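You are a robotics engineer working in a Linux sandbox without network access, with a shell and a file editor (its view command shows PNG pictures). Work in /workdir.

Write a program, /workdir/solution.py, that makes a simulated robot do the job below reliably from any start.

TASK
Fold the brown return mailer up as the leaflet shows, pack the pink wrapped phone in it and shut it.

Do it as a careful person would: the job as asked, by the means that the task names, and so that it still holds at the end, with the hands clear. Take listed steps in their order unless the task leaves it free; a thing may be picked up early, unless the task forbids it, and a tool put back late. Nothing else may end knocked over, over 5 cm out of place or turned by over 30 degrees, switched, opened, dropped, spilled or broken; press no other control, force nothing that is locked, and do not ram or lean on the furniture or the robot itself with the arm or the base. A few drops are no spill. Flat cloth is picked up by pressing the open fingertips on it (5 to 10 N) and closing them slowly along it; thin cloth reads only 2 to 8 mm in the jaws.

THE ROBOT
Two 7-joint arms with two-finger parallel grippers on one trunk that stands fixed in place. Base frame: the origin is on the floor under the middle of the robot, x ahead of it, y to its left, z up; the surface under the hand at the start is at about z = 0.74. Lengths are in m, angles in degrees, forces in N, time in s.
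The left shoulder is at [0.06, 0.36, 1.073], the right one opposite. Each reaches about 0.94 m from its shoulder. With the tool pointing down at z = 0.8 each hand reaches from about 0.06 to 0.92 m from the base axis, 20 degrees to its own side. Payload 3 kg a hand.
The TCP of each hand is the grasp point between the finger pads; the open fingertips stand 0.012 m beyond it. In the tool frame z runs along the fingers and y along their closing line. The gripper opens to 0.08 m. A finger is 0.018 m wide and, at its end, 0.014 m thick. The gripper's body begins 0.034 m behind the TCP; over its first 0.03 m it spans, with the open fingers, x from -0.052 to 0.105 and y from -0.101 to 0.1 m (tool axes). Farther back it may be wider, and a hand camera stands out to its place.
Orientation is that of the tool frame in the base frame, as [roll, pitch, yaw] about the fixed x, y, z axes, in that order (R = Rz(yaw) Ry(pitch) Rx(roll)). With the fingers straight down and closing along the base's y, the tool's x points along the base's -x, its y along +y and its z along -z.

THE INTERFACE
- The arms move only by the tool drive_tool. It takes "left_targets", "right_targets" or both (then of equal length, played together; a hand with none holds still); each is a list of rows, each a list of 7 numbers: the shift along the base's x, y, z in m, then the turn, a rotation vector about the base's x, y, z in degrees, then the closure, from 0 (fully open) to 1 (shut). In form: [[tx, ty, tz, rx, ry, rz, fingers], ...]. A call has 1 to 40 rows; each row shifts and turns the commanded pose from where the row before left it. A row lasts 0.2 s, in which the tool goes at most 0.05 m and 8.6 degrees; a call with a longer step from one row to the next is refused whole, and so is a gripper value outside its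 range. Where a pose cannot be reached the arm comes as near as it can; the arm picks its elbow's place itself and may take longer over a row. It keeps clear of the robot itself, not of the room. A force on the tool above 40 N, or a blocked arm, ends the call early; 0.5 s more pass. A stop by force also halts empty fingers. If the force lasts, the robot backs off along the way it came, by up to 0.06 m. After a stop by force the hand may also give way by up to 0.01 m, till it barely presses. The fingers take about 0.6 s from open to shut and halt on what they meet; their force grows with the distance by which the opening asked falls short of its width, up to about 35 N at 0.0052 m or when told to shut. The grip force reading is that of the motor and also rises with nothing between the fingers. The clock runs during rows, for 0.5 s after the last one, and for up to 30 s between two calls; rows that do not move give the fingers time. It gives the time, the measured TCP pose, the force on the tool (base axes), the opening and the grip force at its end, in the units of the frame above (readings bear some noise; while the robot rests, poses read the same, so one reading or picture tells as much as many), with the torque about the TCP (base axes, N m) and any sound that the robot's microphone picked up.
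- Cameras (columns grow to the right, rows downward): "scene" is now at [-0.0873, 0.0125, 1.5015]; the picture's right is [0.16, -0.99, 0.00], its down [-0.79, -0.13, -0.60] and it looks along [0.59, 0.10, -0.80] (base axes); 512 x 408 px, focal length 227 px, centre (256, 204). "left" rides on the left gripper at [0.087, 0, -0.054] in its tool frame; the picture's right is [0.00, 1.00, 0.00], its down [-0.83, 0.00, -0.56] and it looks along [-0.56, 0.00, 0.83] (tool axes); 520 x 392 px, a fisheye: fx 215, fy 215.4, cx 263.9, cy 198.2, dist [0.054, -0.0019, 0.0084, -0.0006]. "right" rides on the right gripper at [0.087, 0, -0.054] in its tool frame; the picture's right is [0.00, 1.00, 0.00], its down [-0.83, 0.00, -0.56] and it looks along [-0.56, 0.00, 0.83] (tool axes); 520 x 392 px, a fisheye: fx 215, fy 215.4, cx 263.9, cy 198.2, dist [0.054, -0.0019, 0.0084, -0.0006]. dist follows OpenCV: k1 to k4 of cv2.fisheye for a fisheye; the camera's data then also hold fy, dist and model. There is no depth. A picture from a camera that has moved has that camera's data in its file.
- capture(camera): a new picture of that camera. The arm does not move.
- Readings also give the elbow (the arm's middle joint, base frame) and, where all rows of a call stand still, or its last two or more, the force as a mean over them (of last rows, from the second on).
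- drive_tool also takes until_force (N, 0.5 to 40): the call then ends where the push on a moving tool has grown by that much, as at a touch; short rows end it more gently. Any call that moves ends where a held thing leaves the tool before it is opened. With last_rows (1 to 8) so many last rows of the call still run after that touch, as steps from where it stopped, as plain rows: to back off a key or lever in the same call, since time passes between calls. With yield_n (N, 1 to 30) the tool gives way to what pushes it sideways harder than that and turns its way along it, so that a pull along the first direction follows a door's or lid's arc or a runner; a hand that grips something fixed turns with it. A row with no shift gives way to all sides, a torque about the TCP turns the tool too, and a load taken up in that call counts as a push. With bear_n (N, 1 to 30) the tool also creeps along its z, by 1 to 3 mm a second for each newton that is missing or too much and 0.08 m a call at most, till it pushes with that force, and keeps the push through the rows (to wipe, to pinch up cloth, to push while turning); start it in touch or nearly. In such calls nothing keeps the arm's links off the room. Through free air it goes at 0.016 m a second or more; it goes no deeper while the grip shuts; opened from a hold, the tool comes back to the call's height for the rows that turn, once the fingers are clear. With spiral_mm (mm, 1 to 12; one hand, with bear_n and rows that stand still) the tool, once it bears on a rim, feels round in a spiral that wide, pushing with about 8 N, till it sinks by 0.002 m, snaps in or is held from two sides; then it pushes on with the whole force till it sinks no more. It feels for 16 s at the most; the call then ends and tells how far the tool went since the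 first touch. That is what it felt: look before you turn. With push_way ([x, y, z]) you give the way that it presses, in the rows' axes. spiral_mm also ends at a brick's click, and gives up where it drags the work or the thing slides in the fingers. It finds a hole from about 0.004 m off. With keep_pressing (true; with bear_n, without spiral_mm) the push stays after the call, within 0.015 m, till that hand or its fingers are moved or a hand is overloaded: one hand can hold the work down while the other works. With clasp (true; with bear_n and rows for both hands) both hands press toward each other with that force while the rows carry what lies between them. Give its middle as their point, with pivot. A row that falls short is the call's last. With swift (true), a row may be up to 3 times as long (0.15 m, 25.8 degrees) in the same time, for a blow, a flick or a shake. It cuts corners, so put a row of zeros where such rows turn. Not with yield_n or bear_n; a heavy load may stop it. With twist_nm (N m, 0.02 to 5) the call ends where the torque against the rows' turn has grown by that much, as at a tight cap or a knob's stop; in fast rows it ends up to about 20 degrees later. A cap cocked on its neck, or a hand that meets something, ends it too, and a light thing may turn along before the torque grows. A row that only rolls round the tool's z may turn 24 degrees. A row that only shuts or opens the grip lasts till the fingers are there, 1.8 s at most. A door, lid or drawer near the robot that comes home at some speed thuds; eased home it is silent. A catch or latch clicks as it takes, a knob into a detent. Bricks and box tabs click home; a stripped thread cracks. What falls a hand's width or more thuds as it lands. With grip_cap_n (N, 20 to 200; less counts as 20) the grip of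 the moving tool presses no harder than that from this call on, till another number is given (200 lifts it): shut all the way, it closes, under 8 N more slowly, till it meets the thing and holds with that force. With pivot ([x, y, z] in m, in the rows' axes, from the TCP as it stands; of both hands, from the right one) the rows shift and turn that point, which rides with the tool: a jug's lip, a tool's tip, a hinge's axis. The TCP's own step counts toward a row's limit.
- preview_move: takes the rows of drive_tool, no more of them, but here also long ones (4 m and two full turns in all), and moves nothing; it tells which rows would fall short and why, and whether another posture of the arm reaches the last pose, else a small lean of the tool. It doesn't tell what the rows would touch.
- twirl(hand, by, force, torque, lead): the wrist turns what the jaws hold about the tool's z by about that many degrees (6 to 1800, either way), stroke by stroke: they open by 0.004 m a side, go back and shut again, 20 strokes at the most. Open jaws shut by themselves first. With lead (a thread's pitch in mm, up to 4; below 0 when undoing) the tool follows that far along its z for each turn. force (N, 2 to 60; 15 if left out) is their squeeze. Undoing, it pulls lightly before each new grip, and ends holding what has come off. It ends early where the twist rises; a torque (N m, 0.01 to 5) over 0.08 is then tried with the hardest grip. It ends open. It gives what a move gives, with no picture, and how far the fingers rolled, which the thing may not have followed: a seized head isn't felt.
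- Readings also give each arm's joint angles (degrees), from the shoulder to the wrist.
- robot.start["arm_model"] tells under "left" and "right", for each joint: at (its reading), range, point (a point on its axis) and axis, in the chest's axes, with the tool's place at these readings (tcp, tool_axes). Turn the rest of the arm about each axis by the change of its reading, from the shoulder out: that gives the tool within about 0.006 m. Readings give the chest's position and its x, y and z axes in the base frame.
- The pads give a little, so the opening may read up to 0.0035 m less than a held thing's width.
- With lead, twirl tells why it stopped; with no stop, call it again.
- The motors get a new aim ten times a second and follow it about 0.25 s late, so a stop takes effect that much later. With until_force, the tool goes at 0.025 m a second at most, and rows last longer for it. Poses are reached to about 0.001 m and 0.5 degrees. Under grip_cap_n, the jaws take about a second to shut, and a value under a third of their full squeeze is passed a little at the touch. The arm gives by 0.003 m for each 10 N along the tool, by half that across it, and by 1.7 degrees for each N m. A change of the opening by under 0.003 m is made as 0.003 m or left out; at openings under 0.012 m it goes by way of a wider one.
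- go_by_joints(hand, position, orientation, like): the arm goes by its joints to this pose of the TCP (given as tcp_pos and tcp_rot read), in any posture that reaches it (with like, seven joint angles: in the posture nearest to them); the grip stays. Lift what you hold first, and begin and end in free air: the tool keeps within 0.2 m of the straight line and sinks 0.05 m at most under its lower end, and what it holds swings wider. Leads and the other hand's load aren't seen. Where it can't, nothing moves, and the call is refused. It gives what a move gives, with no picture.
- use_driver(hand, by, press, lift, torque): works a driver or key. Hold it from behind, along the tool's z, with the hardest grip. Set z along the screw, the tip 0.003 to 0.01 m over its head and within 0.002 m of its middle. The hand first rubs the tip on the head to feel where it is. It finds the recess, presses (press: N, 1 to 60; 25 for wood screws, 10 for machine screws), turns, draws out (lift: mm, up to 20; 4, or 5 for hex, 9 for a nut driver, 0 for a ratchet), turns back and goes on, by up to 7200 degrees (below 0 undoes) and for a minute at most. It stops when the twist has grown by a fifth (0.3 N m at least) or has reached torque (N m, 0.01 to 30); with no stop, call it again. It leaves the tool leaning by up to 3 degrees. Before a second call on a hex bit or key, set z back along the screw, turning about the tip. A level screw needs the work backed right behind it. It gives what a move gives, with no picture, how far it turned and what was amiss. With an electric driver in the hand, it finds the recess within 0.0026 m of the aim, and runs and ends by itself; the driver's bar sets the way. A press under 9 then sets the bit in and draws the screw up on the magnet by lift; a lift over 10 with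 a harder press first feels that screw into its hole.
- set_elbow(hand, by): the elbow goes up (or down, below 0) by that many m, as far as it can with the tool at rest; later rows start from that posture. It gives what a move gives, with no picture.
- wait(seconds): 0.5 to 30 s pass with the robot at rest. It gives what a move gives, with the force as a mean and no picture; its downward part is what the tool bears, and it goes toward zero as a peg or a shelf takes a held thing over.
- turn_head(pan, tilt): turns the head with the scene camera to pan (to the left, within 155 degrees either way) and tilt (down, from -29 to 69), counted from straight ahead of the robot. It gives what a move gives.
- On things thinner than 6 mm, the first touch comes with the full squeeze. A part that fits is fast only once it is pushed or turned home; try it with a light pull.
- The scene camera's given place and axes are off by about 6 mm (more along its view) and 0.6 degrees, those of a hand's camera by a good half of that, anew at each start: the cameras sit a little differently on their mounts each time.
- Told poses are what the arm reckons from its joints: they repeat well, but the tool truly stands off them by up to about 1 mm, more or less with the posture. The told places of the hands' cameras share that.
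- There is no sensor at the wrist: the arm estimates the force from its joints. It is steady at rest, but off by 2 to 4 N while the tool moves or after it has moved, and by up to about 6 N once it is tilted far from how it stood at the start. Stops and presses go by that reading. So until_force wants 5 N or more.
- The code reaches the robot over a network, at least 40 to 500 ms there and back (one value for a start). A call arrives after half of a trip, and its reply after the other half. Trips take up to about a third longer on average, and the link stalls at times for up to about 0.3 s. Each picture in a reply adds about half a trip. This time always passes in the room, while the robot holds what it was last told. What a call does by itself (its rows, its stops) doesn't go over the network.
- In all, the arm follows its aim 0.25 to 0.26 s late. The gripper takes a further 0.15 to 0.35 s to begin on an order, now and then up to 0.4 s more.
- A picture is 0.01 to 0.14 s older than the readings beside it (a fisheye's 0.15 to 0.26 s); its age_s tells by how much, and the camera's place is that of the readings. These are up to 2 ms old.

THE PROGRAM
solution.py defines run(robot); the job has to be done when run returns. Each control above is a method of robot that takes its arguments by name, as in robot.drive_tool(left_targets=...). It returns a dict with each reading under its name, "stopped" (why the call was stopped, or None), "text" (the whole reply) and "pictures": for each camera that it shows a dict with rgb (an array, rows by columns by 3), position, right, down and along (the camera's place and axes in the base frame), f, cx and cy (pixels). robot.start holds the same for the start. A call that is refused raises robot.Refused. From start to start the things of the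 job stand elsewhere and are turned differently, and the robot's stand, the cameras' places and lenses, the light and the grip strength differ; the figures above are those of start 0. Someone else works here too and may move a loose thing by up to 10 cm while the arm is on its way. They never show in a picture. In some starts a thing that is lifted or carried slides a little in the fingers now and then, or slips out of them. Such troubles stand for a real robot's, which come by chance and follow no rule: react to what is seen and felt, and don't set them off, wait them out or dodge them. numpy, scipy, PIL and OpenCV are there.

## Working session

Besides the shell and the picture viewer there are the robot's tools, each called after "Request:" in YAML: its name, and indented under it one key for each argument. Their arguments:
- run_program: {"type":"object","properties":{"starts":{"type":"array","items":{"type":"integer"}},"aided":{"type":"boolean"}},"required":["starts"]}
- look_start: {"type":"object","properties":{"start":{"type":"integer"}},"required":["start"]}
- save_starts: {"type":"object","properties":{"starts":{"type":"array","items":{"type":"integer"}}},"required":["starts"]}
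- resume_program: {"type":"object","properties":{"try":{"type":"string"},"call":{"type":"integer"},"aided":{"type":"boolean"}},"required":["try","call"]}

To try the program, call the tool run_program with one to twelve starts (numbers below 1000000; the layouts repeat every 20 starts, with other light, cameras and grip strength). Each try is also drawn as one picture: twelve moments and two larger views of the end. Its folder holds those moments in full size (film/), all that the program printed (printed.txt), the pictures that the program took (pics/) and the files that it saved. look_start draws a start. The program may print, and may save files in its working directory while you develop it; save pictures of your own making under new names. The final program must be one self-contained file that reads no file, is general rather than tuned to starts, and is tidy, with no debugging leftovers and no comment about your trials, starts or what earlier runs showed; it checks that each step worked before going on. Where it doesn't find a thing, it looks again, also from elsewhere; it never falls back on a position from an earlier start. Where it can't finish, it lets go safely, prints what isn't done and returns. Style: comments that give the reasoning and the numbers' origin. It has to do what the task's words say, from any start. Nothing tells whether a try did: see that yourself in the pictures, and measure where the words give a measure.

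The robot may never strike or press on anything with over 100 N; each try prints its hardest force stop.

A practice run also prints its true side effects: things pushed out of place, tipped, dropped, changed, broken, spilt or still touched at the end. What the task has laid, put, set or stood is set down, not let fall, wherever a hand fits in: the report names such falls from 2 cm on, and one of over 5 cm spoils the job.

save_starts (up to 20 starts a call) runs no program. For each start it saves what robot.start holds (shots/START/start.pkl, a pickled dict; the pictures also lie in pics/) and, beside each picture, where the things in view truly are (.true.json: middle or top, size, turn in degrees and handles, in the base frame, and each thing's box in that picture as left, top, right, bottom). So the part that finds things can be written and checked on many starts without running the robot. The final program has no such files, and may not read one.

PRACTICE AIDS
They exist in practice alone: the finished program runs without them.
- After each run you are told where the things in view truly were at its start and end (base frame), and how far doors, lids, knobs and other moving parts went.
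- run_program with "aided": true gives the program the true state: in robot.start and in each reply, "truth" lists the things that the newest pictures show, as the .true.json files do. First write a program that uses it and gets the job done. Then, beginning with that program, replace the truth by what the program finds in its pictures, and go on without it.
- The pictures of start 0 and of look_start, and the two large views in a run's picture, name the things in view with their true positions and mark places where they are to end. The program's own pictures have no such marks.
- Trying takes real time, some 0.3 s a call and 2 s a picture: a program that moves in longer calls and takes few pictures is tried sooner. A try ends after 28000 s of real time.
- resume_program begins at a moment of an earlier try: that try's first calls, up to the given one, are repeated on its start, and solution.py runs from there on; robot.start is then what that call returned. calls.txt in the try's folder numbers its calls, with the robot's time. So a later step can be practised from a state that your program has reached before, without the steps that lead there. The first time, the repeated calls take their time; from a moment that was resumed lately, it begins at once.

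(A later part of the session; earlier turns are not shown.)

```bash
cd /workdir; ls; ls dev | head -100; wc -l dev/lib2.py dev/prim.py; cat dev/lib2.py
```

```text
dev
pics
runs
shots
solution.py
start0
tmp
cam.py
dry.py
e1.py
e10.py
e11.py
e12.py
e13.py
e14.py
e15.py
e16.py
e17.py
e18.py
e19.py
e2.py
e20.py
e21.py
e22.py
e23.py
e24.py
e25.py
e26.py
e27.py
e28.py
e29.py
e3.py
e30.py
e31.py
e32.py
e33.py
e34.py
e35.py
e36.py
e37.py
e38.py
e39.py
e4.py
e40.py
e41.py
e42.py
e43.py
e44.py
e45.py
e46.py
e47.py
e48.py
e49.py
e5.py
e50.py
e51.py
e52.py
e53.py
e54.py
e55.py
e56.py
e57.py
e6.py
e7.py
e8.py
e9.py
fk.py
geo3.py
lib0.py
lib1.py
lib2.py
prim.py
  181 dev/lib2.py
  332 dev/prim.py
  513 total
import numpy as np, cv2, json, pickle
from scipy.spatial.transform import Rotation as Rot, Slerp
np.set_printoptions(precision=1,suppress=True,linewidth=200)
def rpy2R(r): return Rot.from_euler('xyz', r, degrees=True).as_matrix()
def unit(v):
    v=np.asarray(v,float); return v/np.linalg.norm(v)
def toolR(z, x):
    z=unit(z); x=np.asarray(x,float); x=unit(x-z*(x@z)); return np.column_stack([x,np.cross(z,x),z])
def Rz(a): return Rot.from_euler('z',a,degrees=True).as_matrix()
def Ry(a): return Rot.from_euler('y',a,degrees=True).as_matrix()
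def Rx(a): return Rot.from_euler('x',a,degrees=True).as_matrix()
def sind(a): return np.sin(np.radians(a))
def cosd(a): return np.cos(np.radians(a))
L,Rr='left','right'
SHORT={'left ':'L','right ':'R','front ':'f','back ':'b','outer wall':'out','inner wall':'inn','wall top':'top','lid wing':'wing','tuck flap':'tuck'}
def short(n):
    n=n.replace('brown return mailer ','')
    for k,v in SHORT.items(): n=n.replace(k,v)
    return n
# ---- clearance model (mm) ----
def hand_boxes(w):
    h=w/2
    B=[('body',(-32,32,-102,102,-100,-44)),('body',(-22,22,-102,102,-44,-34)),('bbox',(-52,-26,-17,17,-83,-42)),
       ('cam',(30,105,-18,18,-80,-44)),('l7',(-46,46,-46,46,-160,-100)),('l6',(-55,55,-55,55,-270,-160))]
    for s in (1,-1):
        y=sorted((s*h,s*(h+14))); B.append(('tip',(-9,9,y[0],y[1],-6,12.4)))
        y=sorted((s*(h+4),s*(h+26))); B.append(('fing',(-10.5,10.5,y[0],y[1],-34,-6)))
    return B
def box_pts(b,st=7):
    ax=[np.linspace(b[2*i],b[2*i+1],max(2,int((b[2*i+1]-b[2*i])/st)+2)) for i in range(3)]
    G=np.stack(np.meshgrid(*ax,indexing='ij'),-1); m=np.zeros(G.shape[:3],bool)
    m[[0,-1]]=True; m[:,[0,-1]]=True; m[:,:,[0,-1]]=True
    return G[m]
_HC={}
def hand_pts(w):
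    k=round(w)
    if k not in _HC:
        P=[];N=[]
        for n,b in hand_boxes(k):
            p=box_pts(b,4 if n in('tip','fing') else 9)
            if n in('l7','l6'):
                r=np.hypot(p[:,0],p[:,1]); p[:,:2]*=np.minimum(1,b[1]/np.maximum(r,1e-6))[:,None]
            P.append(p); N+=[n]*len(p)
        _HC[k]=(np.vstack(P),np.array(N))
    return _HC[k]
def hand_sdf(Q,w):
    best=np.full(len(Q),1e9); nm=np.zeros(len(Q),int); B=hand_boxes(w)
    for i,(n,b) in enumerate(B):
        lo=np.array(b[::2],float); hi=np.array(b[1::2],float)
        d=np.maximum(lo-Q,Q-hi)
        if n in('l7','l6'): d=np.column_stack([np.hypot(Q[:,0],Q[:,1])-b[1],d[:,2]])
        s=np.linalg.norm(np.maximum(d,0),axis=1)+np.minimum(d.max(1),0)
        nm[s<best]=i; best=np.minimum(best,s)
    return best,[B[i][0] for i in nm]
def hand_gap(a,b):
    P,N=hand_pts(a[2]); Q=(a[0]+P@a[1].T-b[0])@b[1]
    d,nm=hand_sdf(Q,b[2]); i=d.argmin(); return d[i],N[i],nm[i]
def table_gap(a):
    P,N=hand_pts(a[2]); z=a[0][2]+P@a[1][2]; m=~np.isin(N,('tip',)); i=np.where(m)[0][z[m].argmin()]; return z[i],N[i]
def card_panels(A):
    """name -> (origin, R, polygon in the panel's plane); panel v axis runs away from the hinge, z is its inner normal"""
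    g=lambda k:A.get(k,0.0)
    out={'base':(np.array([0,0,1.5]),np.eye(3),[(-93.3,-51.5),(93.3,-51.5),(93.3,51.5),(-93.3,51.5)])}
    def add(n,par,p,yaw,poly):
        o,R,_=out[par]; out[n]=(o+R@[p[0],p[1],0],R@Rz(yaw)@Rx(g(n)),poly)
    rect=lambda h,d:[(-h,0),(h,0),(h,d),(-h,d)]
    add('fwall','base',(0,-51.5),180,rect(90,44)); add('bwall','base',(0,51.5),0,rect(90,45))
    add('lid','bwall',(0,45),0,rect(82,100)); add('tuck','lid',(0,100),0,rect(76,39))
    for s,n in ((-1,'L'),(1,'R')):
        add(n+'out','base',(s*93.3,0),-90*s,rect(51,45.1)); add(n+'top',n+'out',(0,45.1),0,rect(50,6.8)); add(n+'inn',n+'top',(0,6.8),0,rect(48,41.3))
        ear=[(1.6,0),(42.6,0),(42.6,22),(28,46),(1.6,46)]
        add(n+'bear','bwall',(s*90,0),-90*s,[(-s*u,v) for u,v in ear])
        add(n+'fear','fwall',(-s*90,0),90*s,[(s*u,v) for u,v in ear])
        add(n+'wing','lid',(s*82,0),-90*s,[(-s*u,v) for u,v in [(4,0),(94,0),(94,34),(45,34),(20,22)]])
    return out
_PC={}
def card_pts(A):
    res={}
    for n,(o,R,poly) in card_panels(A).items():
        if n not in _PC:
            pl=np.array(poly,np.float32); lo,hi=pl.min(0),pl.max(0)
            G=np.stack(np.meshgrid(np.arange(lo[0],hi[0],5.),np.arange(lo[1],hi[1],5.)),-1).reshape(-1,2)
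            G=G[[cv2.pointPolygonTest(pl,(float(x),float(y)),False)>=0 for x,y in G]]
            E=np.vstack([np.linspace(pl[i],pl[(i+1)%len(pl)],int(np.linalg.norm(pl[i]-pl[(i+1)%len(pl)])/3)+2) for i in range(len(pl))])
            _PC[n]=np.column_stack([np.vstack([G,E]),np.zeros(len(G)+len(E))])
        res[n]=o+_PC[n]@R.T
    return res
def card_gaps(a,A,lim=6):
    out={}
    for n,P in card_pts(A).items():
        d,nm=hand_sdf((P-a[0])@a[1],a[2]); i=d.argmin()
        if d[i]-1.5<lim: out[n]=(round(d[i]-1.5,1),nm[i])
    return out
def fi(v): return ','.join('%.0f'%x for x in v)
class Bot:
    """all in the box frame, mm"""
    def __init__(s, robot):
        s.r=robot; s.last=robot.start
        s.p={h:np.array(s.last[h+'_tcp_pos'])*1000 for h in (L,Rr)}
        s.R={h:rpy2R(s.last[h+'_tcp_rot']) for h in (L,Rr)}
        s.g={h:float(np.clip(1-s.last[h+'_gripper_width']/0.08,0,1)) for h in (L,Rr)}
        s.o=np.array([0,0,740.3]); s.B=np.eye(3); s.ang={}; s.shown={}
    def truth(s): return {t['name']:t for t in s.last.get('truth',[])}
    def setbox(s,c=None,yaw=None):
        if c is None:
            t=s.truth()['brown return mailer']; c=np.array(t['centre'][:2])*1000
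            T=s.truth(); yaw=t['yaw']
        s.o=np.array([c[0],c[1],740.3]); s.B=Rz(yaw); s.yaw=yaw
    def cur(s,h): return s.B.T@(s.p[h]-s.o), s.B.T@s.R[h]
    def meas(s,h): return s.B.T@(np.array(s.last[h+'_tcp_pos'])*1000-s.o), s.B.T@rpy2R(s.last[h+'_tcp_rot'])
    def F(s,h): return s.B.T@np.array(s.last[h+'_ft_force'])
    def rowsto(s,h,wps,v,w):
        rows=[]; p0,R0,g0=s.p[h],s.R[h],s.g[h]
        for wp in wps:
            p=s.o+s.B@np.asarray(wp[0],float) if wp[0] is not None else p0
            R=s.B@wp[1] if len(wp)>1 and wp[1] is not None else R0
            g=wp[2] if len(wp)>2 and wp[2] is not None else g0
            d=p-p0; rv=Rot.from_matrix(R@R0.T).as_rotvec(degrees=True)
            vv=wp[3] if len(wp)>3 else v
            n=max(1,int(np.ceil(max(np.linalg.norm(d)/vv,np.linalg.norm(rv)/w)-1e-6)))
            rows+=[[*map(float,d/n/1000),*map(float,rv/n),float(g)] for _ in range(n)]
            p0,R0,g0=p,R,g
        return rows,(p0,R0,g0)
    def go(s,left=None,right=None,v=45,w=8,still=0,**kw):
        rows={}; st={h:[s.p[h].copy(),s.R[h].copy(),s.g[h]] for h in (L,Rr)}
        for h,wps in ((L,left),(Rr,right)):
            if wps is not None:
                rows[h],(s.p[h],s.R[h],s.g[h])=s.rowsto(h,wps,v,w)
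        n=max(map(len,rows.values()))+still
        for h in rows: rows[h]+=[[0,0,0,0,0,0,s.g[h]]]*(n-len(rows[h]))
        s.check(st,rows,n)
        for i in range(0,n,40):
            s.last=s.r.drive_tool(**{h+'_targets':rows[h][i:i+40] for h in rows},**kw)
            s.log()
            extra=[l for l in s.last['text'].split('\n') if l and not l.startswith(('t:','left_','right_','chest','head','left joints','right joints','stops so far','sound: none'))]
            extra=[e for e in extra if not e.startswith('stopped')]
            if extra: print('   !!',extra)
            if s.last['stopped'] or any('out of reach' in e for e in extra):
                print('STOPPED',s.last['stopped'])
                for h in rows: s.p[h]=np.array(s.last[h+'_tcp_pos'])*1000; s.R[h]=rpy2R(s.last[h+'_tcp_rot'])
                if 'left the tool' in (s.last['stopped'] or ''):
                    return s.go(left=left and left[-1:],right=right and right[-1:],v=min(v,10),w=w,still=still,**kw)
                if not kw.get('until_force'): raise SystemExit
                break
        return s.last
    def check(s,st,rows,n):
        worst=(99,); tab=(99,)
        for i in range(n):
            for h in rows:
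                r=rows[h][i]; st[h]=[st[h][0]+np.array(r[:3])*1000,Rot.from_rotvec(r[3:6],degrees=True).as_matrix()@st[h][1],r[6]]
            if i%2 and i!=n-1: continue
            H={h:(st[h][0]-s.o,st[h][1],80*(1-st[h][2])) for h in st}
            if np.linalg.norm(H[L][0]-H[Rr][0])<300: worst=min(worst,(*hand_gap(H[L],H[Rr]),i))
            for h in rows: tab=min(tab,(*table_gap(H[h]),h,i))
        if worst[0]<0: print('   ## hands %.0f %s %s row %d'%worst)
        if tab[0]<-3: print('   ## table %.0f %s %s row %d'%tab)
    def log(s):
        d={k:v for k,v in s.last.items() if k not in('pictures','text','arm_model')}
        with open('log.jsonl','a') as f: f.write(json.dumps(d,default=lambda o:np.asarray(o).tolist())+'\n')
    def joints(s,h,p,R,like):
        P=(s.o+s.B@np.asarray(p,float))/1000; Rw=s.B@R
        s.last=s.r.go_by_joints(hand=h,position=[float(x) for x in P],orientation=[float(x) for x in Rot.from_matrix(Rw).as_euler('xyz',degrees=True)],like=[float(x) for x in like])
        s.p[h]=P*1000; s.R[h]=Rw; s.log()
    def sync(s,*hs):
        for h in hs: s.p[h]=np.array(s.last[h+'_tcp_pos'])*1000
    def mv(s,h,wps,**kw): return s.go(**{h:wps},**kw)
    def rep(s,tag='',hs=(L,Rr),only=None):
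        T=s.truth(); a={short(k):int(t['now']) for k,t in T.items() if 'now' in t and abs(t['now']-s.shown.get(k,0))>1.5}
        s.shown.update({k:t['now'] for k,t in T.items() if short(k) in a})
        m=T.get('brown return mailer'); angs(s)
        bx=(fi(s.B.T@(np.array(m['centre'])*1000-s.o)),round(m['yaw']-s.yaw),m['tilt']) if m else ''
        print(tag,*[f"{h[0]}:{fi(s.meas(h)[0])} F{fi(s.F(h))} w{s.last[h+'_gripper_width']*1000:.0f}" for h in hs],' '.join('%s=%d'%kv for kv in sorted(a.items())),'|',*bx)
    def cap(s,c):
        r=s.r.capture(camera=c)
        if 'truth' in r: s.last=dict(s.last,truth=r['truth'])
        return r['pictures'][c]

def dn(x,y,z,R=None,g=None): return [([x,y,z+22],R,g,25),([x,y,z+7],None,None,8),([x,y,z],None,None,1.5)]
def at(P,R,loc): return np.asarray(P,float)-R@np.asarray(loc,float)
def angs(b):
    b.ang.update({short(k):t['now'] for k,t in b.truth().items() if 'now' in t}); return dict(b.ang)
```

```bash
cd /workdir; cat dev/prim.py
```

```text
Z=np.array([0,0,1.])
def Rflap(u,t,cam):
    """closing line along u (outward), tilted by t so that the outer finger is higher; camera toward cam"""
    u=np.asarray(u,float); return toolR(-Z*cosd(t)+u*sind(t),cam)
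def G(w): return float(np.clip(1-w/80,0,1))
def onehand(H,u,cam,Lf,top=65,depth=3.5,gap=4,dth=6,push=0.6,slide=0.6):
    """H: point on the hinge line (z=0). returns approach pose and rows"""
    H=np.array([H[0],H[1],0.]); u=np.array([u[0],u[1],0.])
    def pose(A,B):
        d=A-B; t=np.degrees(np.arctan2(d[1],d[0])); w=np.hypot(*d)-14
        e=d/np.hypot(*d); m=A-e*w/2
        R=Rflap(u,t,cam); return (H+u*m[0]+Z*m[1]-R[:,2]*12.4,R,G(w))
    A0=Lf+gap; B0=A0-93.9; zB=3-depth; zA=zB-1.6
    W=[pose(np.array([A0,zA]),np.array([B0,zB]))]
    n=3
    for i in range(1,n+1): W.append(pose(np.array([A0-(gap+1.5)*i/n,zA]),np.array([B0+(gap+1.5)*i/n,zB])))
    B1=B0+gap+1.5
    for i,a in enumerate(np.arange(dth,top+0.1,dth)):
        k=min(i+1,6)
        W.append(pose(np.array([Lf*cosd(a)-1.5-push*k,zA+Lf*sind(a)+min(a,20)/20*(depth-1)]),np.array([B1+slide*k,zB])))
    # the jaws lag the arm by about a row
    W=[(p,R,W[min(i+1,len(W)-1)][2] if i else g) for i,(p,R,g) in enumerate(W)]
    return W
def pose_now(b):
    m=b.truth()['brown return mailer']; return b.B.T@(np.array(m['centre'])*1000-b.o),m['yaw']-b.yaw
def padpose(H,u,cam,U,z,t=-3,w=80):
    """outer finger's toe at distance U outside the hinge point H, height z"""
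    u=np.array([u[0],u[1],0.]); R=Rflap(u,t,cam); e=u*cosd(t)+Z*sind(t)
    return (np.array([H[0],H[1],0.])+u*U+Z*z-e*w/2-R[:,2]*12.4,R,G(w))
def strut(H,u,cam,Lf,pre,top,z0=0.4,dth=6,gap=5,dwell=2):
    W=[padpose(H,u,cam,Lf+gap,z0)]
    W+=[padpose(H,u,cam,Lf+gap-(gap+pre)*k/3,z0) for k in (1,2,3)]+[padpose(H,u,cam,Lf-pre,z0)]*dwell
    for a in np.arange(dth,top+.1,dth):
        r=Lf-pre*np.interp(a,[0,20,60],[1,1,0.3]); W.append(padpose(H,u,cam,r*cosd(a),z0+r*sind(a)))
    return W
def brief(b): return {k:round(v) for k,v in angs(b).items() if abs(v)>1.5}
def strutB(H,u,cam,Lf,pre,top,depth=2.5,dth=6,gap=5,dwell=2):
    """outer pad lifts the edge while the inner finger's heel rides on the parent panel"""
    def P(U,z): return padpose(H,u,cam,U,z,np.degrees(np.arcsin((z-3+depth)/94)))
    z0=-depth+0.6
    W=[P(Lf+gap,z0)]+[P(Lf+gap-(gap+pre)*k/3,z0) for k in (1,2,3)]+[P(Lf-pre,z0)]*dwell
    for a in np.arange(dth,top+.1,dth):
        r=Lf-pre*np.interp(a,[0,20,60],[1,1.1,0.4]); W.append(P(r*cosd(a),z0+(Lf-pre*np.interp(a,[0,20,60],[0,0,.4]))*sind(a)))
    return W
def holdpose(P,d,tilt=15,w=56,depth=9):
    """two fingertips pressed on the card at P; the hand leans toward d (camera side)"""
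    d=np.array([d[0],d[1],0.]); R=toolR(-Z*cosd(tilt)-d*sind(tilt),d)
    return (at([P[0],P[1],3-depth],R,[9,0,12.4]),R,G(w))
up=lambda w,h=90:(w[0]+[0,0,h],w[1],w[2])
def off(w,v): return (w[0]+np.asarray(v,float),w[1],w[2])
def side(H,u,U,z,t=0,w=56,cam=1):
    """fingers side by side along the hinge; their inner lower corner at U outside the hinge, height z; hand leans outward by t"""
    u=np.array([u[0],u[1],0.]); R=toolR(-Z*cosd(t)-u*sind(t),cam*u)
    return (np.array([H[0],H[1],0.])+u*U+Z*z-R@[-9*cam,0,12.4],R,G(w))
def prise(H,u,Lf,Fr,Fn,top,dth=6,w=56,cam=1,z0=-0.3,ch=0.7,gap=5,dwell=2):
    W=[side(H,u,Lf+gap,z0,-2,w,cam)]
    W+=[side(H,u,Lf+gap-(gap+ch*Fr)*k/3,z0,-2,w,cam) for k in (1,2,3)]; W+=W[-1:]*dwell
    for a in np.arange(dth,top+.1,dth):
        fn=Fn*np.interp(a,[0,11,60],[0,1,1.3]); fu=-Fr*cosd(a)-fn*sind(a); fz=-Fr*sind(a)+fn*cosd(a)
        W.append(side(H,u,Lf*cosd(a)+ch*fu,1+Lf*sind(a)+0.33*fz,-2,w,cam))
    return W
def ready(b):
    if type(b.r).__name__=="Fake": return
    Y=np.array([0,1.,0])
    for h,s in ((L,1),(Rr,-1)):
        R=toolR(-Z*cosd(20)+s*Y*sind(20),s*Y); R=toolR(-Z*cosd(20)-s*Y*sind(-20)*-1,s*Y) if 0 else toolR(-Z*cosd(20)+s*Y*sind(20),s*Y)
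        b.last=b.r.go_by_joints(hand=h,position=[0.46,0.15*s,0.92],orientation=[float(x) for x in Rot.from_matrix(R).as_euler('xyz',degrees=True)],like=[10,10,20,140,-30,48,-38])
        q=b.last[h+'_joint angles']
        b.last=b.r.set_elbow(hand=h,by=-0.05); print(h,np.round(q),b.last[h+'_elbow'])
        b.p[h]=np.array(b.last[h+'_tcp_pos'])*1000; b.R[h]=R
def jt(b): print('   q',np.round(b.last['left_joint angles']),np.round(b.last['right_joint angles']))
def sweep(H,u,Lf,ths,ts,ss,w=56,cam=1):
    """finger sides fold a flap: its edge lies on their face s above the corner, then the corner rides on the flap"""
    W=[]
    for a,t,s in zip(ths,ts,ss):
        e=np.array([cosd(a),sind(a)]); o=np.array([1.5*sind(a),1.5-1.5*cosd(a)])
        C=o+Lf*e-s*np.array([sind(t),cosd(t)]) if a+t<90 else o+(Lf-s)*e
        W.append(side(H,u,C[0],C[1],t,w,cam))
    return W
def way(b,v): return [float(x) for x in b.B@np.asarray(v,float)]
def carry(b,c,yaw,N=6):
    """both hands, clasping, take the box frame's origin to c and turn it to yaw"""
    d=np.array([c[0],c[1],740.3])-b.o; da=(yaw-b.yaw+180)%360-180
    n=int(max(np.linalg.norm(d)/15,abs(da)/4,1))+1
    rows=[[0,0,0,0,0,0,b.g[L]]]*3+[[*map(float,d/n/1000),0,0,float(da/n),b.g[L]]]*n
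    pv=(b.o-np.array(b.last['right_tcp_pos'])*1000)/1000; pv[2]=0
    b.last=b.r.drive_tool(left_targets=rows,right_targets=rows,clasp=True,bear_n=N,pivot=[float(x) for x in pv])
    print(b.last['stopped'],[l for l in b.last['text'].split('\n') if not l.startswith(('t:','left_','right_','chest','head'))])
    b.sync(L,Rr)
    for h in (L,Rr): b.R[h]=Rz(da)@b.R[h]
    b.setbox(c,yaw)
def edgelift(H,u,cam,Lf,angles,pre=3.0,tmax=25):
    """pad on the edge, rolling outward into a ramp as the edge rises"""
    W=[]
    for a in angles:
        h=Lf*sind(a); t=-float(np.clip(4+1.3*h,4,tmax)); r=Lf-pre
        W.append(padpose(H,u,cam,r*cosd(a),-0.2+h*0.985+1.0,t,56))
    return W
def hold(P,d,tilt=12,w=64,depth=8.5,z0=22):
    Hp=holdpose(P,d,tilt,w,depth); p=Hp[0]
    return [(p+[0,0,depth+z0],Hp[1],Hp[2]),(p+[0,0,depth+4],None,None,8),(p,None,None,2.5)]
Yv=np.array([0,1.,0]); Xv=np.array([1.,0,0])
def lift(b,h,d=50,side=(0,0,0)):
    p=b.cur(h)[0]; return [(p+Z*13,None,None,5),(p+Z*d+side,)]
def s1(b):
    H,u,cam,Lf=[25,51.5],-Yv,[-1,0,0],146.9
    A=hold([22,82],[0,1],22); P0=padpose(H,u,cam,Lf+6,0.8,-4,46)
    b.go(right=[up(P0)],left=[up(A[0],60)]); b.cap('right'); b.setbox(); b.sync(L,Rr)
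    b.go(right=dn(*P0[0]),left=A); b.rep('down')
    P=lambda a,pre:padpose(H,u,cam,(Lf-pre)*cosd(a),0.8+(Lf-pre)*sind(a),-4,46)
    b.go(right=[(P(0,0)[0],None,None,3),(P(0,4.3)[0],None,None,1.5)]+[P(a,4.3) for a in (0,1,3,6,10,14,18,22,26,30,34,38,42)]+[P(37,2),P(31,0),P(25,-2),P(20,-12)]); b.rep('rel')
def s2(b,log=True):
    F=[-22,-50.4]; u=-Yv
    T=lambda a:np.interp(a,[22,60,100,140,172],[26,35,35,28,6])
    S=lambda ths:sweep(F,u,44,ths,[T(a) for a in ths],[np.interp(a,[22,45,130,172],[7,6,11,11]) for a in ths],w=70,cam=1)
    r0=S([20])[0]
    b.go(right=[off(r0,u*25+Z*25),off(r0,u*25),(r0[0],None,None,8)]); b.rep('ramp')
    A2=hold([22,16],[0,1],20,depth=9.5,z0=20)
    b.go(left=lift(b,L,40)+A2); b.rep('press')
    b.go(right=S(list(range(26,141,6)))); b.rep('s140')
    b.go(left=lift(b,L,60,(0,60,0))); b.rep('gone')
    b.go(right=S([144,147,150]),still=3); b.rep('150'); b.last=b.r.wait(seconds=20); b.rep('held')
    b.go(right=S(list(range(144,69,-6)))+[off(S([70])[0],u*20+Z*40)]); b.rep('back'); b.cap('right'); b.rep()
def s3(b):
    Bk=[-30,51.5]; u=Yv
    def S(ths):
        return sweep(Bk,u,183,ths,[np.interp(a,[10,30,90,135,160],[26,45,48,28,15]) for a in ths],[np.interp(a,[10,45,85,135,160],[9,9,14,90,95]) for a in ths],w=70,cam=1)
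    r0=S([9])[0]; A=hold([-160,0],[-1,0],22,w=72,depth=9.5,z0=70)
    b.go(left=[off(r0,u*25+Z*60),off(r0,u*25)],right=[up(A[0],50)]+A); b.rep('ready')
    for a in (25,50,75,100,125,150):
        b.go(left=S([a-20,a-15,a-10,a-5,a] if a>25 else [9,12,16,20,25])); b.rep('b%d'%a)
    b.go(left=S([153,156]),still=3); b.rep('156'); b.last=b.r.wait(seconds=10)
    b.go(left=S(list(range(150,69,-6)))); b.rep('back'); b.cap('scene'); b.rep()
def cage(b,pair,c,yaw):
    E=[([0,235.3],Yv),([0,-95.4],-Yv)] if pair=='y' else [([186.5,0],Xv),([-186.5,0],-Xv)]
    if (b.B@E[0][1])[1]<0: E=E[::-1]
    P=lambda U,z:[side(H,u,U,z,0,58,1) for H,u in E]
    l,r=P(8,1.0); b.go(left=[up(l,70)],right=[up(r,70)]); b.sync(L,Rr)
    l2,r2=P(-1.2,1.0); l3,r3=P(-1.4,7)
    b.go(left=dn(*l[0])+[(l2[0],None,None,3),(l3[0],None,None,3)],right=dn(*r[0])+[(r2[0],None,None,3),(r3[0],None,None,3)]); b.rep('caged')
    d=b.B.T@(np.array([c[0],c[1],740.3])-b.o); da=(yaw-b.yaw+180)%360-180
    n=int(max(np.linalg.norm(d)/8,abs(da)/2,1))+1
    T=lambda w,f:(Rz(da*f)@w[0]+d*f,Rz(da*f)@w[1],w[2])
    fs=np.arange(1,n+1)/n
    b.go(left=[T(l3,f) for f in fs],right=[T(r3,f) for f in fs]); b.rep('there')
    l,r=P(8,5)
    b.go(left=[T(l,1),up(T(l,1),70)],right=[T(r,1),up(T(r,1),70)])
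    b.setbox(c,yaw); b.cap('left'); b.rep('slid'); b.setbox()
def panel(b,n,u,v):
    o,R,_=card_panels(angs(b))[n]; return o+R@[u,v,0],R
def park(b,h):
    s=1 if h==L else -1
    p=b.B.T@(np.array([430,s*300,980.])-b.o); R=b.B.T@toolR(-Z,[-1,0,0])
    return (p,R,0)
def turn(b,c,yaw):
    P,_=panel(b,'tuck',0,39); R=toolR(-Z,[-1,0,0])
    p=P-Z*8
    b.go(right=lift(b,Rr,120,(-10,0,0))+[park(b,Rr)],left=[(p+[0,60,50],),(p+Z*45,R,G(50))]); 
    b.go(left=[(p,None,None,15),(p,None,1)],still=2); b.rep('pinched')
    d=b.B.T@(np.array([c[0],c[1],740.3])-b.o); da=(yaw-b.yaw+180)%360-180
    T=lambda f,z:(Rz(da*f)@p+d*f+Z*z,Rz(da*f)@R)
    b.go(left=[(p+Z*15,None,None,8)]+[T(f,15) for f in np.arange(1,15)/14]+[T(1,15),(*T(1,0),None,4),(*T(1,0),G(50)),(*T(1,0),G(50)),T(1,50)])
    b.setbox(c,yaw); b.cap('left'); b.rep('turned'); b.setbox()
def earpose(s,f,a0,c0,wall=85,t=58,z=23):
    u=Xv*s; R=toolR(-Z*cosd(t)-u*sind(t),Z); zl=z+9*sind(t)
    yh=f*(51.5+zl/np.tan(np.radians(wall)))
    return (np.array([s*(90+a0),yh-f*(c0-14),zl])-R@[9,0,12.4],R,1)
def ears(b,s,end=-11):
    W,H=(Rr,L) if s>0 else (L,Rr); A=angs(b)
    Hd=hold([-20*s,-8],[0,-1],8,w=76,depth=9.5,z0=60)
    E=lambda f,a,c:earpose(s,f,a,c,A['fwall' if f<0 else 'bwall'])
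    e0=E(-1,30,-10)
    b.go(**{W:[off(e0,[s*60,-20,120]),off(e0,[0,0,40]),e0]})
    b.go(**{H:[off(Hd[0],[-s*30,-30,120])]+Hd}); b.rep('hold')
    for a,c in ((29,10),(24,28),(12,42),(0,46),(end,46)):
        b.go(**{W:[(*E(-1,a,c),10)]}); b.rep('f%d,%d'%(a,c))
    b.go(**{W:[(*E(-1,20,46),12),E(-1,58,46),E(1,58,-20),E(1,34,-20)]}); b.rep('rel')
    for a,c in ((34,10),(32,28),(22,44),(0,46),(end,46)):
        b.go(**{W:[(*E(1,a,c),10)]}); b.rep('b%d,%d'%(a,c))
    b.go(**{W:[(*E(1,20,46),12),E(1,58,46),off(E(1,58,46),[s*40,-20,100])]}); b.rep('rel')
    b.go(**{H:lift(b,H,70)+[off(Hd[0],[-s*60,-30,130])]}); b.cap('scene'); b.rep('done')
def usq(b,ths,pre,t=0,z0=1.0,w=58):
    P=lambda a,pre,dz=0:[side([s*93.3,0],Xv*s,(93.2-pre)*cosd(a),z0+dz+(93.2-pre)*sind(a),t,w,1) for s in (-1,1)]
    l,r=P(0,-8); b.go(left=[up(l,100),up(l,40)],right=[up(r,100),up(r,40)]); b.sync(L,Rr)
    l2,r2=P(0,pre)
    b.go(left=dn(*l[0])+[(l2[0],None,None,3)],right=dn(*r[0])+[(r2[0],None,None,3)]); b.rep('caged')
    for grp in ths:
        W=[P(a,pre) for a in grp]; b.go(left=[w[0] for w in W],right=[w[1] for w in W]); b.rep('u%d'%grp[-1])
    return P
def pinchpose(s,w):
    """holder for side s: pinches the front wall near its other end"""
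    u=-s*Xv; R=Rx(2)@toolR(-Z*cosd(22)-u*sind(22),u)
    return (np.array([-s*42,-52.2,25])-R@[0,0,12.4],R,G(w))
def wpose(s,x,z,t=0,w=44,corner='back'):
    R=toolR(-Z*cosd(t)-s*Xv*sind(t),-Yv); e=s*Xv*cosd(t)-Z*sind(t)
    return (np.array([s*x,0,z])+e*(w/2+(14 if corner=='back' else 0))-R[:,2]*12.4,R,G(w))
def ear2pose(s,f,a0,c0,wall=81):
    t=28 if f>0 else 3; z=22 if f>0 else 12
    R=toolR(-Z*cosd(t)+Yv*sind(t),-Yv); yh=f*(51.5+z/np.tan(np.radians(wall)))
    return (np.array([s*(90+a0+54),yh-f*c0,z+(5 if f>0 else 0)])-R@[-9*f,0,12.4],R,0)
def ears2(b,s,end=(-31,8)):
    W,H=(Rr,L) if s>0 else (L,Rr)
    Hd=hold([-100*s,0],[0,-1],8,w=76,depth=9,z0=60)
    E=lambda f,a,c:ear2pose(s,f,a,c)
    e0=E(-1,34,20)
    b.go(**{W:[off(e0,[s*30,-20,120]),off(e0,[0,0,40]),e0],H:[off(Hd[0],[-s*30,-30,90])]+Hd}); b.cap(W); b.rep('hold')
    for f in (-1,1):
        b.go(**{W:[E(f,34,20)]+[(*E(f,a,c),10) for a,c in ((0,24),(-18,25),(-28,16),end)]},still=2); b.rep('in')
        b.go(**{W:[(*E(f,a,c),12) for a,c in ((-22,22),(0,26),(34,24))]}); b.rep('out')
    b.go(**{W:[off(E(1,34,24),[s*30,-20,100])],H:lift(b,H,70)+[off(Hd[0],[-s*60,-30,100])]}); b.cap('scene'); b.rep('done')
def floatside(b,s):
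    W,H=(Rr,L) if s>0 else (L,Rr)
    p,R,g=pinchpose(s,48); u=Xv*s
    S=lambda ths:sweep([s*93.3,-22],u,93.2,ths,[np.interp(a,[10,35],[26,35]) for a in ths],[np.interp(a,[10,30],[11,12]) for a in ths],w=0,cam=1)
    r0=S([16])[0]
    b.go(**{H:[(p+[-s*30,-10,110],R,g),(p+Z*35,),(p,None,None,12),(p,None,1)],W:[off(r0,u*40+Z*100),off(r0,u*25+Z*25),(*off(r0,u*25),8)]},still=2); b.rep('pinch')
    c=np.array([0,52.5,0]); T=lambda a:(c+Rx(-a)@(p-c),Rx(-a)@R)
    b.go(**{H:[T(a) for a in (3,8,14,20,26)]}); b.cap(W); b.rep('tilted')
    b.go(**{W:[(r0[0],None,None,8)]}); b.rep('under')
    b.go(**{H:[T(a) for a in (19,14,9,5,2,0)]+[(p-Z*1.5,)]}); b.rep('down')
    for grp in ((19,24,30),(35,40,45,50),(55,60,65)):
        b.go(**{W:S(grp)}); b.rep('r%d'%grp[-1])
    b.go(**{W:S([58,50,42,34])+[off(S([34])[0],u*30+Z*10)]}); b.rep('rel')
def rollover(b,s):
    W,H=(Rr,L) if s>0 else (L,Rr)
    def A(a):
        t=np.interp(a,[20,50,80],[15,12,0]); d=10
        return wpose(s,93.3+93.2*cosd(a)+1.5*sind(a)-d*sind(t),1.5+93.2*sind(a)-1.5*cosd(a)-d*cosd(t),t)
    def Bq(ps):
        r=np.interp(ps,[0,50,90],[32,32,41])+6.8; return wpose(s,93.3-r*sind(ps)+1.5*cosd(ps),46.6+r*cosd(ps)+1.5*sind(ps))
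    a0=A(26)
    b.go(**{W:[off(a0,[s*30,0,40]),off(a0,[s*15,0,0])]}); b.cap(W); b.rep('ready')
    for grp in ((26,32,38,44),(50,55,60,66),(72,78,84,90)):
        b.go(**{W:[A(a) for a in grp]}); b.rep('a%d'%grp[-1])
    b.cap(W)
    for grp in ((10,20,30),(40,50,60),(70,80,90)):
        b.go(**{W:[Bq(a) for a in grp]}); b.rep('p%d'%grp[-1])
    b.cap(W)
    b.go(**{W:[(*wpose(s,59,38,corner='pad'),5)]}); b.rep('z38')
    b.go(**{W:[(*wpose(s,61,26,w=36,corner='pad'),5)]}); b.rep('z26')
    for x,z in ((66,18),(70.5,13.5),(75,10.5),(79,8.5),(83,7),(87,6.5)):
        b.go(**{W:[(*wpose(s,x,z,w=95.5-x,corner='pad'),4)]},still=1); b.rep('x%d'%x); ra(b,'R' if s>0 else 'L')
    b.cap(W)
    b.go(**{W:[(None,None,G(26))]},still=2); b.rep('open')
    b.go(**{W:[(b.cur(W)[0]+Z*58,None,None,10)]})
    P=lambda z:(np.array([s*95,0,z+12.4]),toolR(-Z,-Yv),1)
    b.go(**{W:[P(62)]},still=3); b.go(**{W:[(*P(50),6),(*P(42),2)]},still=1); b.rep('ridge'); ra(b,'R' if s>0 else 'L')
    b.go(**{W:[P(70)],H:[(None,None,G(40))]},still=2)
    b.go(**{W:[off(P(130),[s*80,0,0])],H:lift(b,H,70)+[(b.cur(H)[0]+[-s*80,-20,120],)]})
def ra(b,S='R'): print('     ',{k:round(v,1) for k,v in b.ang.items() if k[0]==S and k[1:] in('out','top','inn') or 'wall' in k})
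def press_wall(b,h,F,u,top,r=35,t=16,hold_s=15):
    """press a wall that leans at about 135 on to `top`, by the measured height of the fingertips"""
    zt=lambda a:1.5+r*sind(a)-1.5*cosd(a); U=lambda a:r*cosd(a)+1.5*sind(a)
    P=lambda a,dz:side(F,u,U(a),zt(a)-dz,t,70)
    err=lambda:b.meas(h)[0][2]-P(top,0)[0][2]
    dz=0
    for k in range(8):
        b.go(**{h:[(*P(top,dz),2)]},still=1); b.rep('dz%.1f'%dz,(h,))
        if err()<0.7 or b.F(h)[2]>28: break
        dz+=min(3,err()+1)
    b.go(**{h:[(*P(top,1.5),4)]}); b.last=b.r.wait(seconds=hold_s); b.rep('held',(h,))
def tap(b,s,yend=38):
    W=Rr if s>0 else L; R=toolR(-Z,-Yv)
    P=lambda y,z:(np.array([s*60,y+9+1.5,z+12.4]),R,1)
    c=b.cur(W)[0]
    b.go(**{W:[(np.array([c[0],c[1],210.]),),P(135,205),P(135,162),(*P(yend,162),15)]},still=1); b.rep('tap')
    b.go(**{W:[P(75,162),P(75,205),off(P(0,205),[s*140,0,0])]}); b.cap('scene'); b.rep('tapped')
def frontpinch(s,x,lean,w,z=25):
    u=s*Xv; R=Rx(1.5)@toolR(-Z*cosd(lean)-u*sind(lean),u)
    return (np.array([s*x,-52.0,z])-R@[0,0,12.4],R,G(w))
HL=np.array([0,52.3,46.5])
def onlid(lam,w):
    """pose given for the upright lid, turned with the lid by lam (forward)"""
    return (HL+Rx(lam)@(w[0]-HL),Rx(lam)@w[1],w[2])
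def toppinch(s,w,du=0,x=55):
    R=toolR(-Z*cosd(4)+s*Xv*sind(4),-s*Xv)
    return (HL+[s*x,0,98+du]-R[:,2]*12.4,R,G(w))
def wingpose(s,x,n,w,u=62,tau=20):
    """front finger's pad-side tip corner at x, n in front of the lid's mid-plane"""
    R=toolR(-s*Xv*cosd(tau)-Z*sind(tau),-Z)
    return (HL+[s*(x+9*sind(tau)),-n+w/2,u]-R[:,2]*12.4,R,G(w))
def wing(b,s,wait=20):
    W=Rr if s>0 else L; w=50
    def C1(a,r): return wingpose(s,82+r*cosd(a)+1.5*sind(a),r*sind(a)-1.5*cosd(a)-14,w)
    def C2(a,r,w=w): return wingpose(s,82+r*cosd(a)+1.5*sind(a),r*sind(a)-1.5*cosd(a),w)
    c0=C1(-20,24)
    b.go(**{W:[off(c0,[s*70,-30,40]),off(c0,[s*40,0,0]),c0]}); b.cap(W); b.rep('behind'); jt(b)
    for grp in (((-10,24),(0,24),(10,24),(20,24)),((30,24),(40,25),(50,27),(60,29)),((70,33),(80,37),(90,40))):
        b.go(**{W:[C1(*g) for g in grp]}); b.rep('w%d'%grp[-1][0])
    b.go(**{W:[C2(a,26) for a in (100,110,120,130,140)]}); b.rep('w140')
    b.go(**{W:[C2(145,28,30),wingpose(s,52,15,24),wingpose(s,50,12,16)]}); b.rep('in')
    p,R,g=wingpose(s,50,4.5,6)
    b.go(**{W:[(p,R,1)]},still=3); b.rep('squeezed')
    if wait: b.last=b.r.wait(seconds=wait); b.rep('waited')
def wingoff(b,s):
    W=Rr if s>0 else L
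    b.go(**{W:[(*wingpose(s,52,22,36),6),(*wingpose(s,70,26,40),10),(*wingpose(s,100,26,40),10),wingpose(s,150,26,40,u=90)]}); b.rep('off')
def drag(b,h,c,yaw,dz=3):
    p,R=b.cur(h); d=b.B.T@(np.array([c[0],c[1],740.3])-b.o); da=(yaw-b.yaw+180)%360-180
    n=int(max(np.linalg.norm(d)/10,abs(da)/4))+1
    T=lambda f,z:(Rz(da*f)@p+d*f+Z*z,Rz(da*f)@R)
    b.go(**{h:[(*T(0,dz),None,3)]+[T(f,dz) for f in np.arange(1,n+1)/n]+[(*T(1,0),None,3)]}); b.setbox(c,yaw); b.rep('dragged')
def tuckpose(s,u,n,w=50,x=25):
    R=toolR(-Z,-s*Xv)
    return (HL+[s*x,-n+w/2,u+12.4],R,G(w))
def tuck(b,s,top=125):
    W=L if s>0 else Rr
    C1=lambda a,r:tuckpose(s,100+r*cosd(a)+1.5*sind(a),r*sind(a)-1.5*cosd(a)-14)
    C2=lambda a,r:tuckpose(s,100+r*cosd(a)+1.5*sind(a),r*sind(a)-1.5*cosd(a))
    c0=C1(-18,33)
    b.go(**{W:[off(c0,[0,0,25]),c0]}); b.rep('behind')
    for grp in (((-9,32),(0,32),(10,32),(20,32)),((30,32),(40,32),(50,33),(60,35)),((70,38),(80,42),(90,45))):
        b.go(**{W:[C1(*g) for g in grp]}); b.rep('t%d'%grp[-1][0])
    b.go(**{W:[C2(a,31) for a in range(100,top+1,5)]},still=2); b.rep('t%d'%top)
    b.go(**{W:[C2(a,31) for a in range(top-10,89,-10)]+[tuckpose(s,125,31),tuckpose(s,170,31)]}); b.rep('rel')
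def lidpress(lam,u,gap=0,t=25,w=60):
    R=toolR(-Z*cosd(t)-Yv*sind(t),Yv); U=Rx(lam)@Z; N=Rx(lam)@Yv
    return (HL+u*U+(1.5+gap+9*abs(R[:,0]@N))*N-R[:,2]*12.4,R,G(w))
def tuckpush(y,z,t=20,w=60):
    R=toolR(-Z*cosd(t)+Yv*sind(t),-Yv)
    return (np.array([0,y,z])-R@[-9,0,12.4],R,G(w))
def ontuck(th,be,r):
    a=be-th; return (HL[1]-99.8*cosd(th)-r*cosd(a)-1.5*sind(a),HL[2]+99.8*sind(th)-r*sind(a)+1.5*cosd(a))
def pulltuck(lam,be=62,r=8,gap=-1.5,t=None,w=60):
    if t is None: t=np.clip(lam-35,0,28)
    R=toolR(-Z*cosd(t)+Yv*sind(t),-Yv); D=Rx(lam+be)@Z; N=Rx(lam+be)@Yv
    return (HL+99.8*(Rx(lam)@Z)+r*D+(1.5+gap+9*abs(R[:,0]@N))*N-R[:,2]*12.4,R,G(w))
def hook(th,dy=0,dz=0,t=36,w=59):
    """rear fingertip against the back wall, front fingertip on the lid that stands th open"""
    R=toolR(-Z*cosd(t)-Yv*sind(t),-Xv); e=np.array([0,cosd(t),-sind(t)])
    y=53.5-w*cosd(t); z=HL[2]+(HL[1]-y)*np.tan(np.radians(th))+1.5/cosd(th)
    return (np.array([0,y+dy,z+dz])+e*w/2-R[:,2]*12.4,R,G(w))
```

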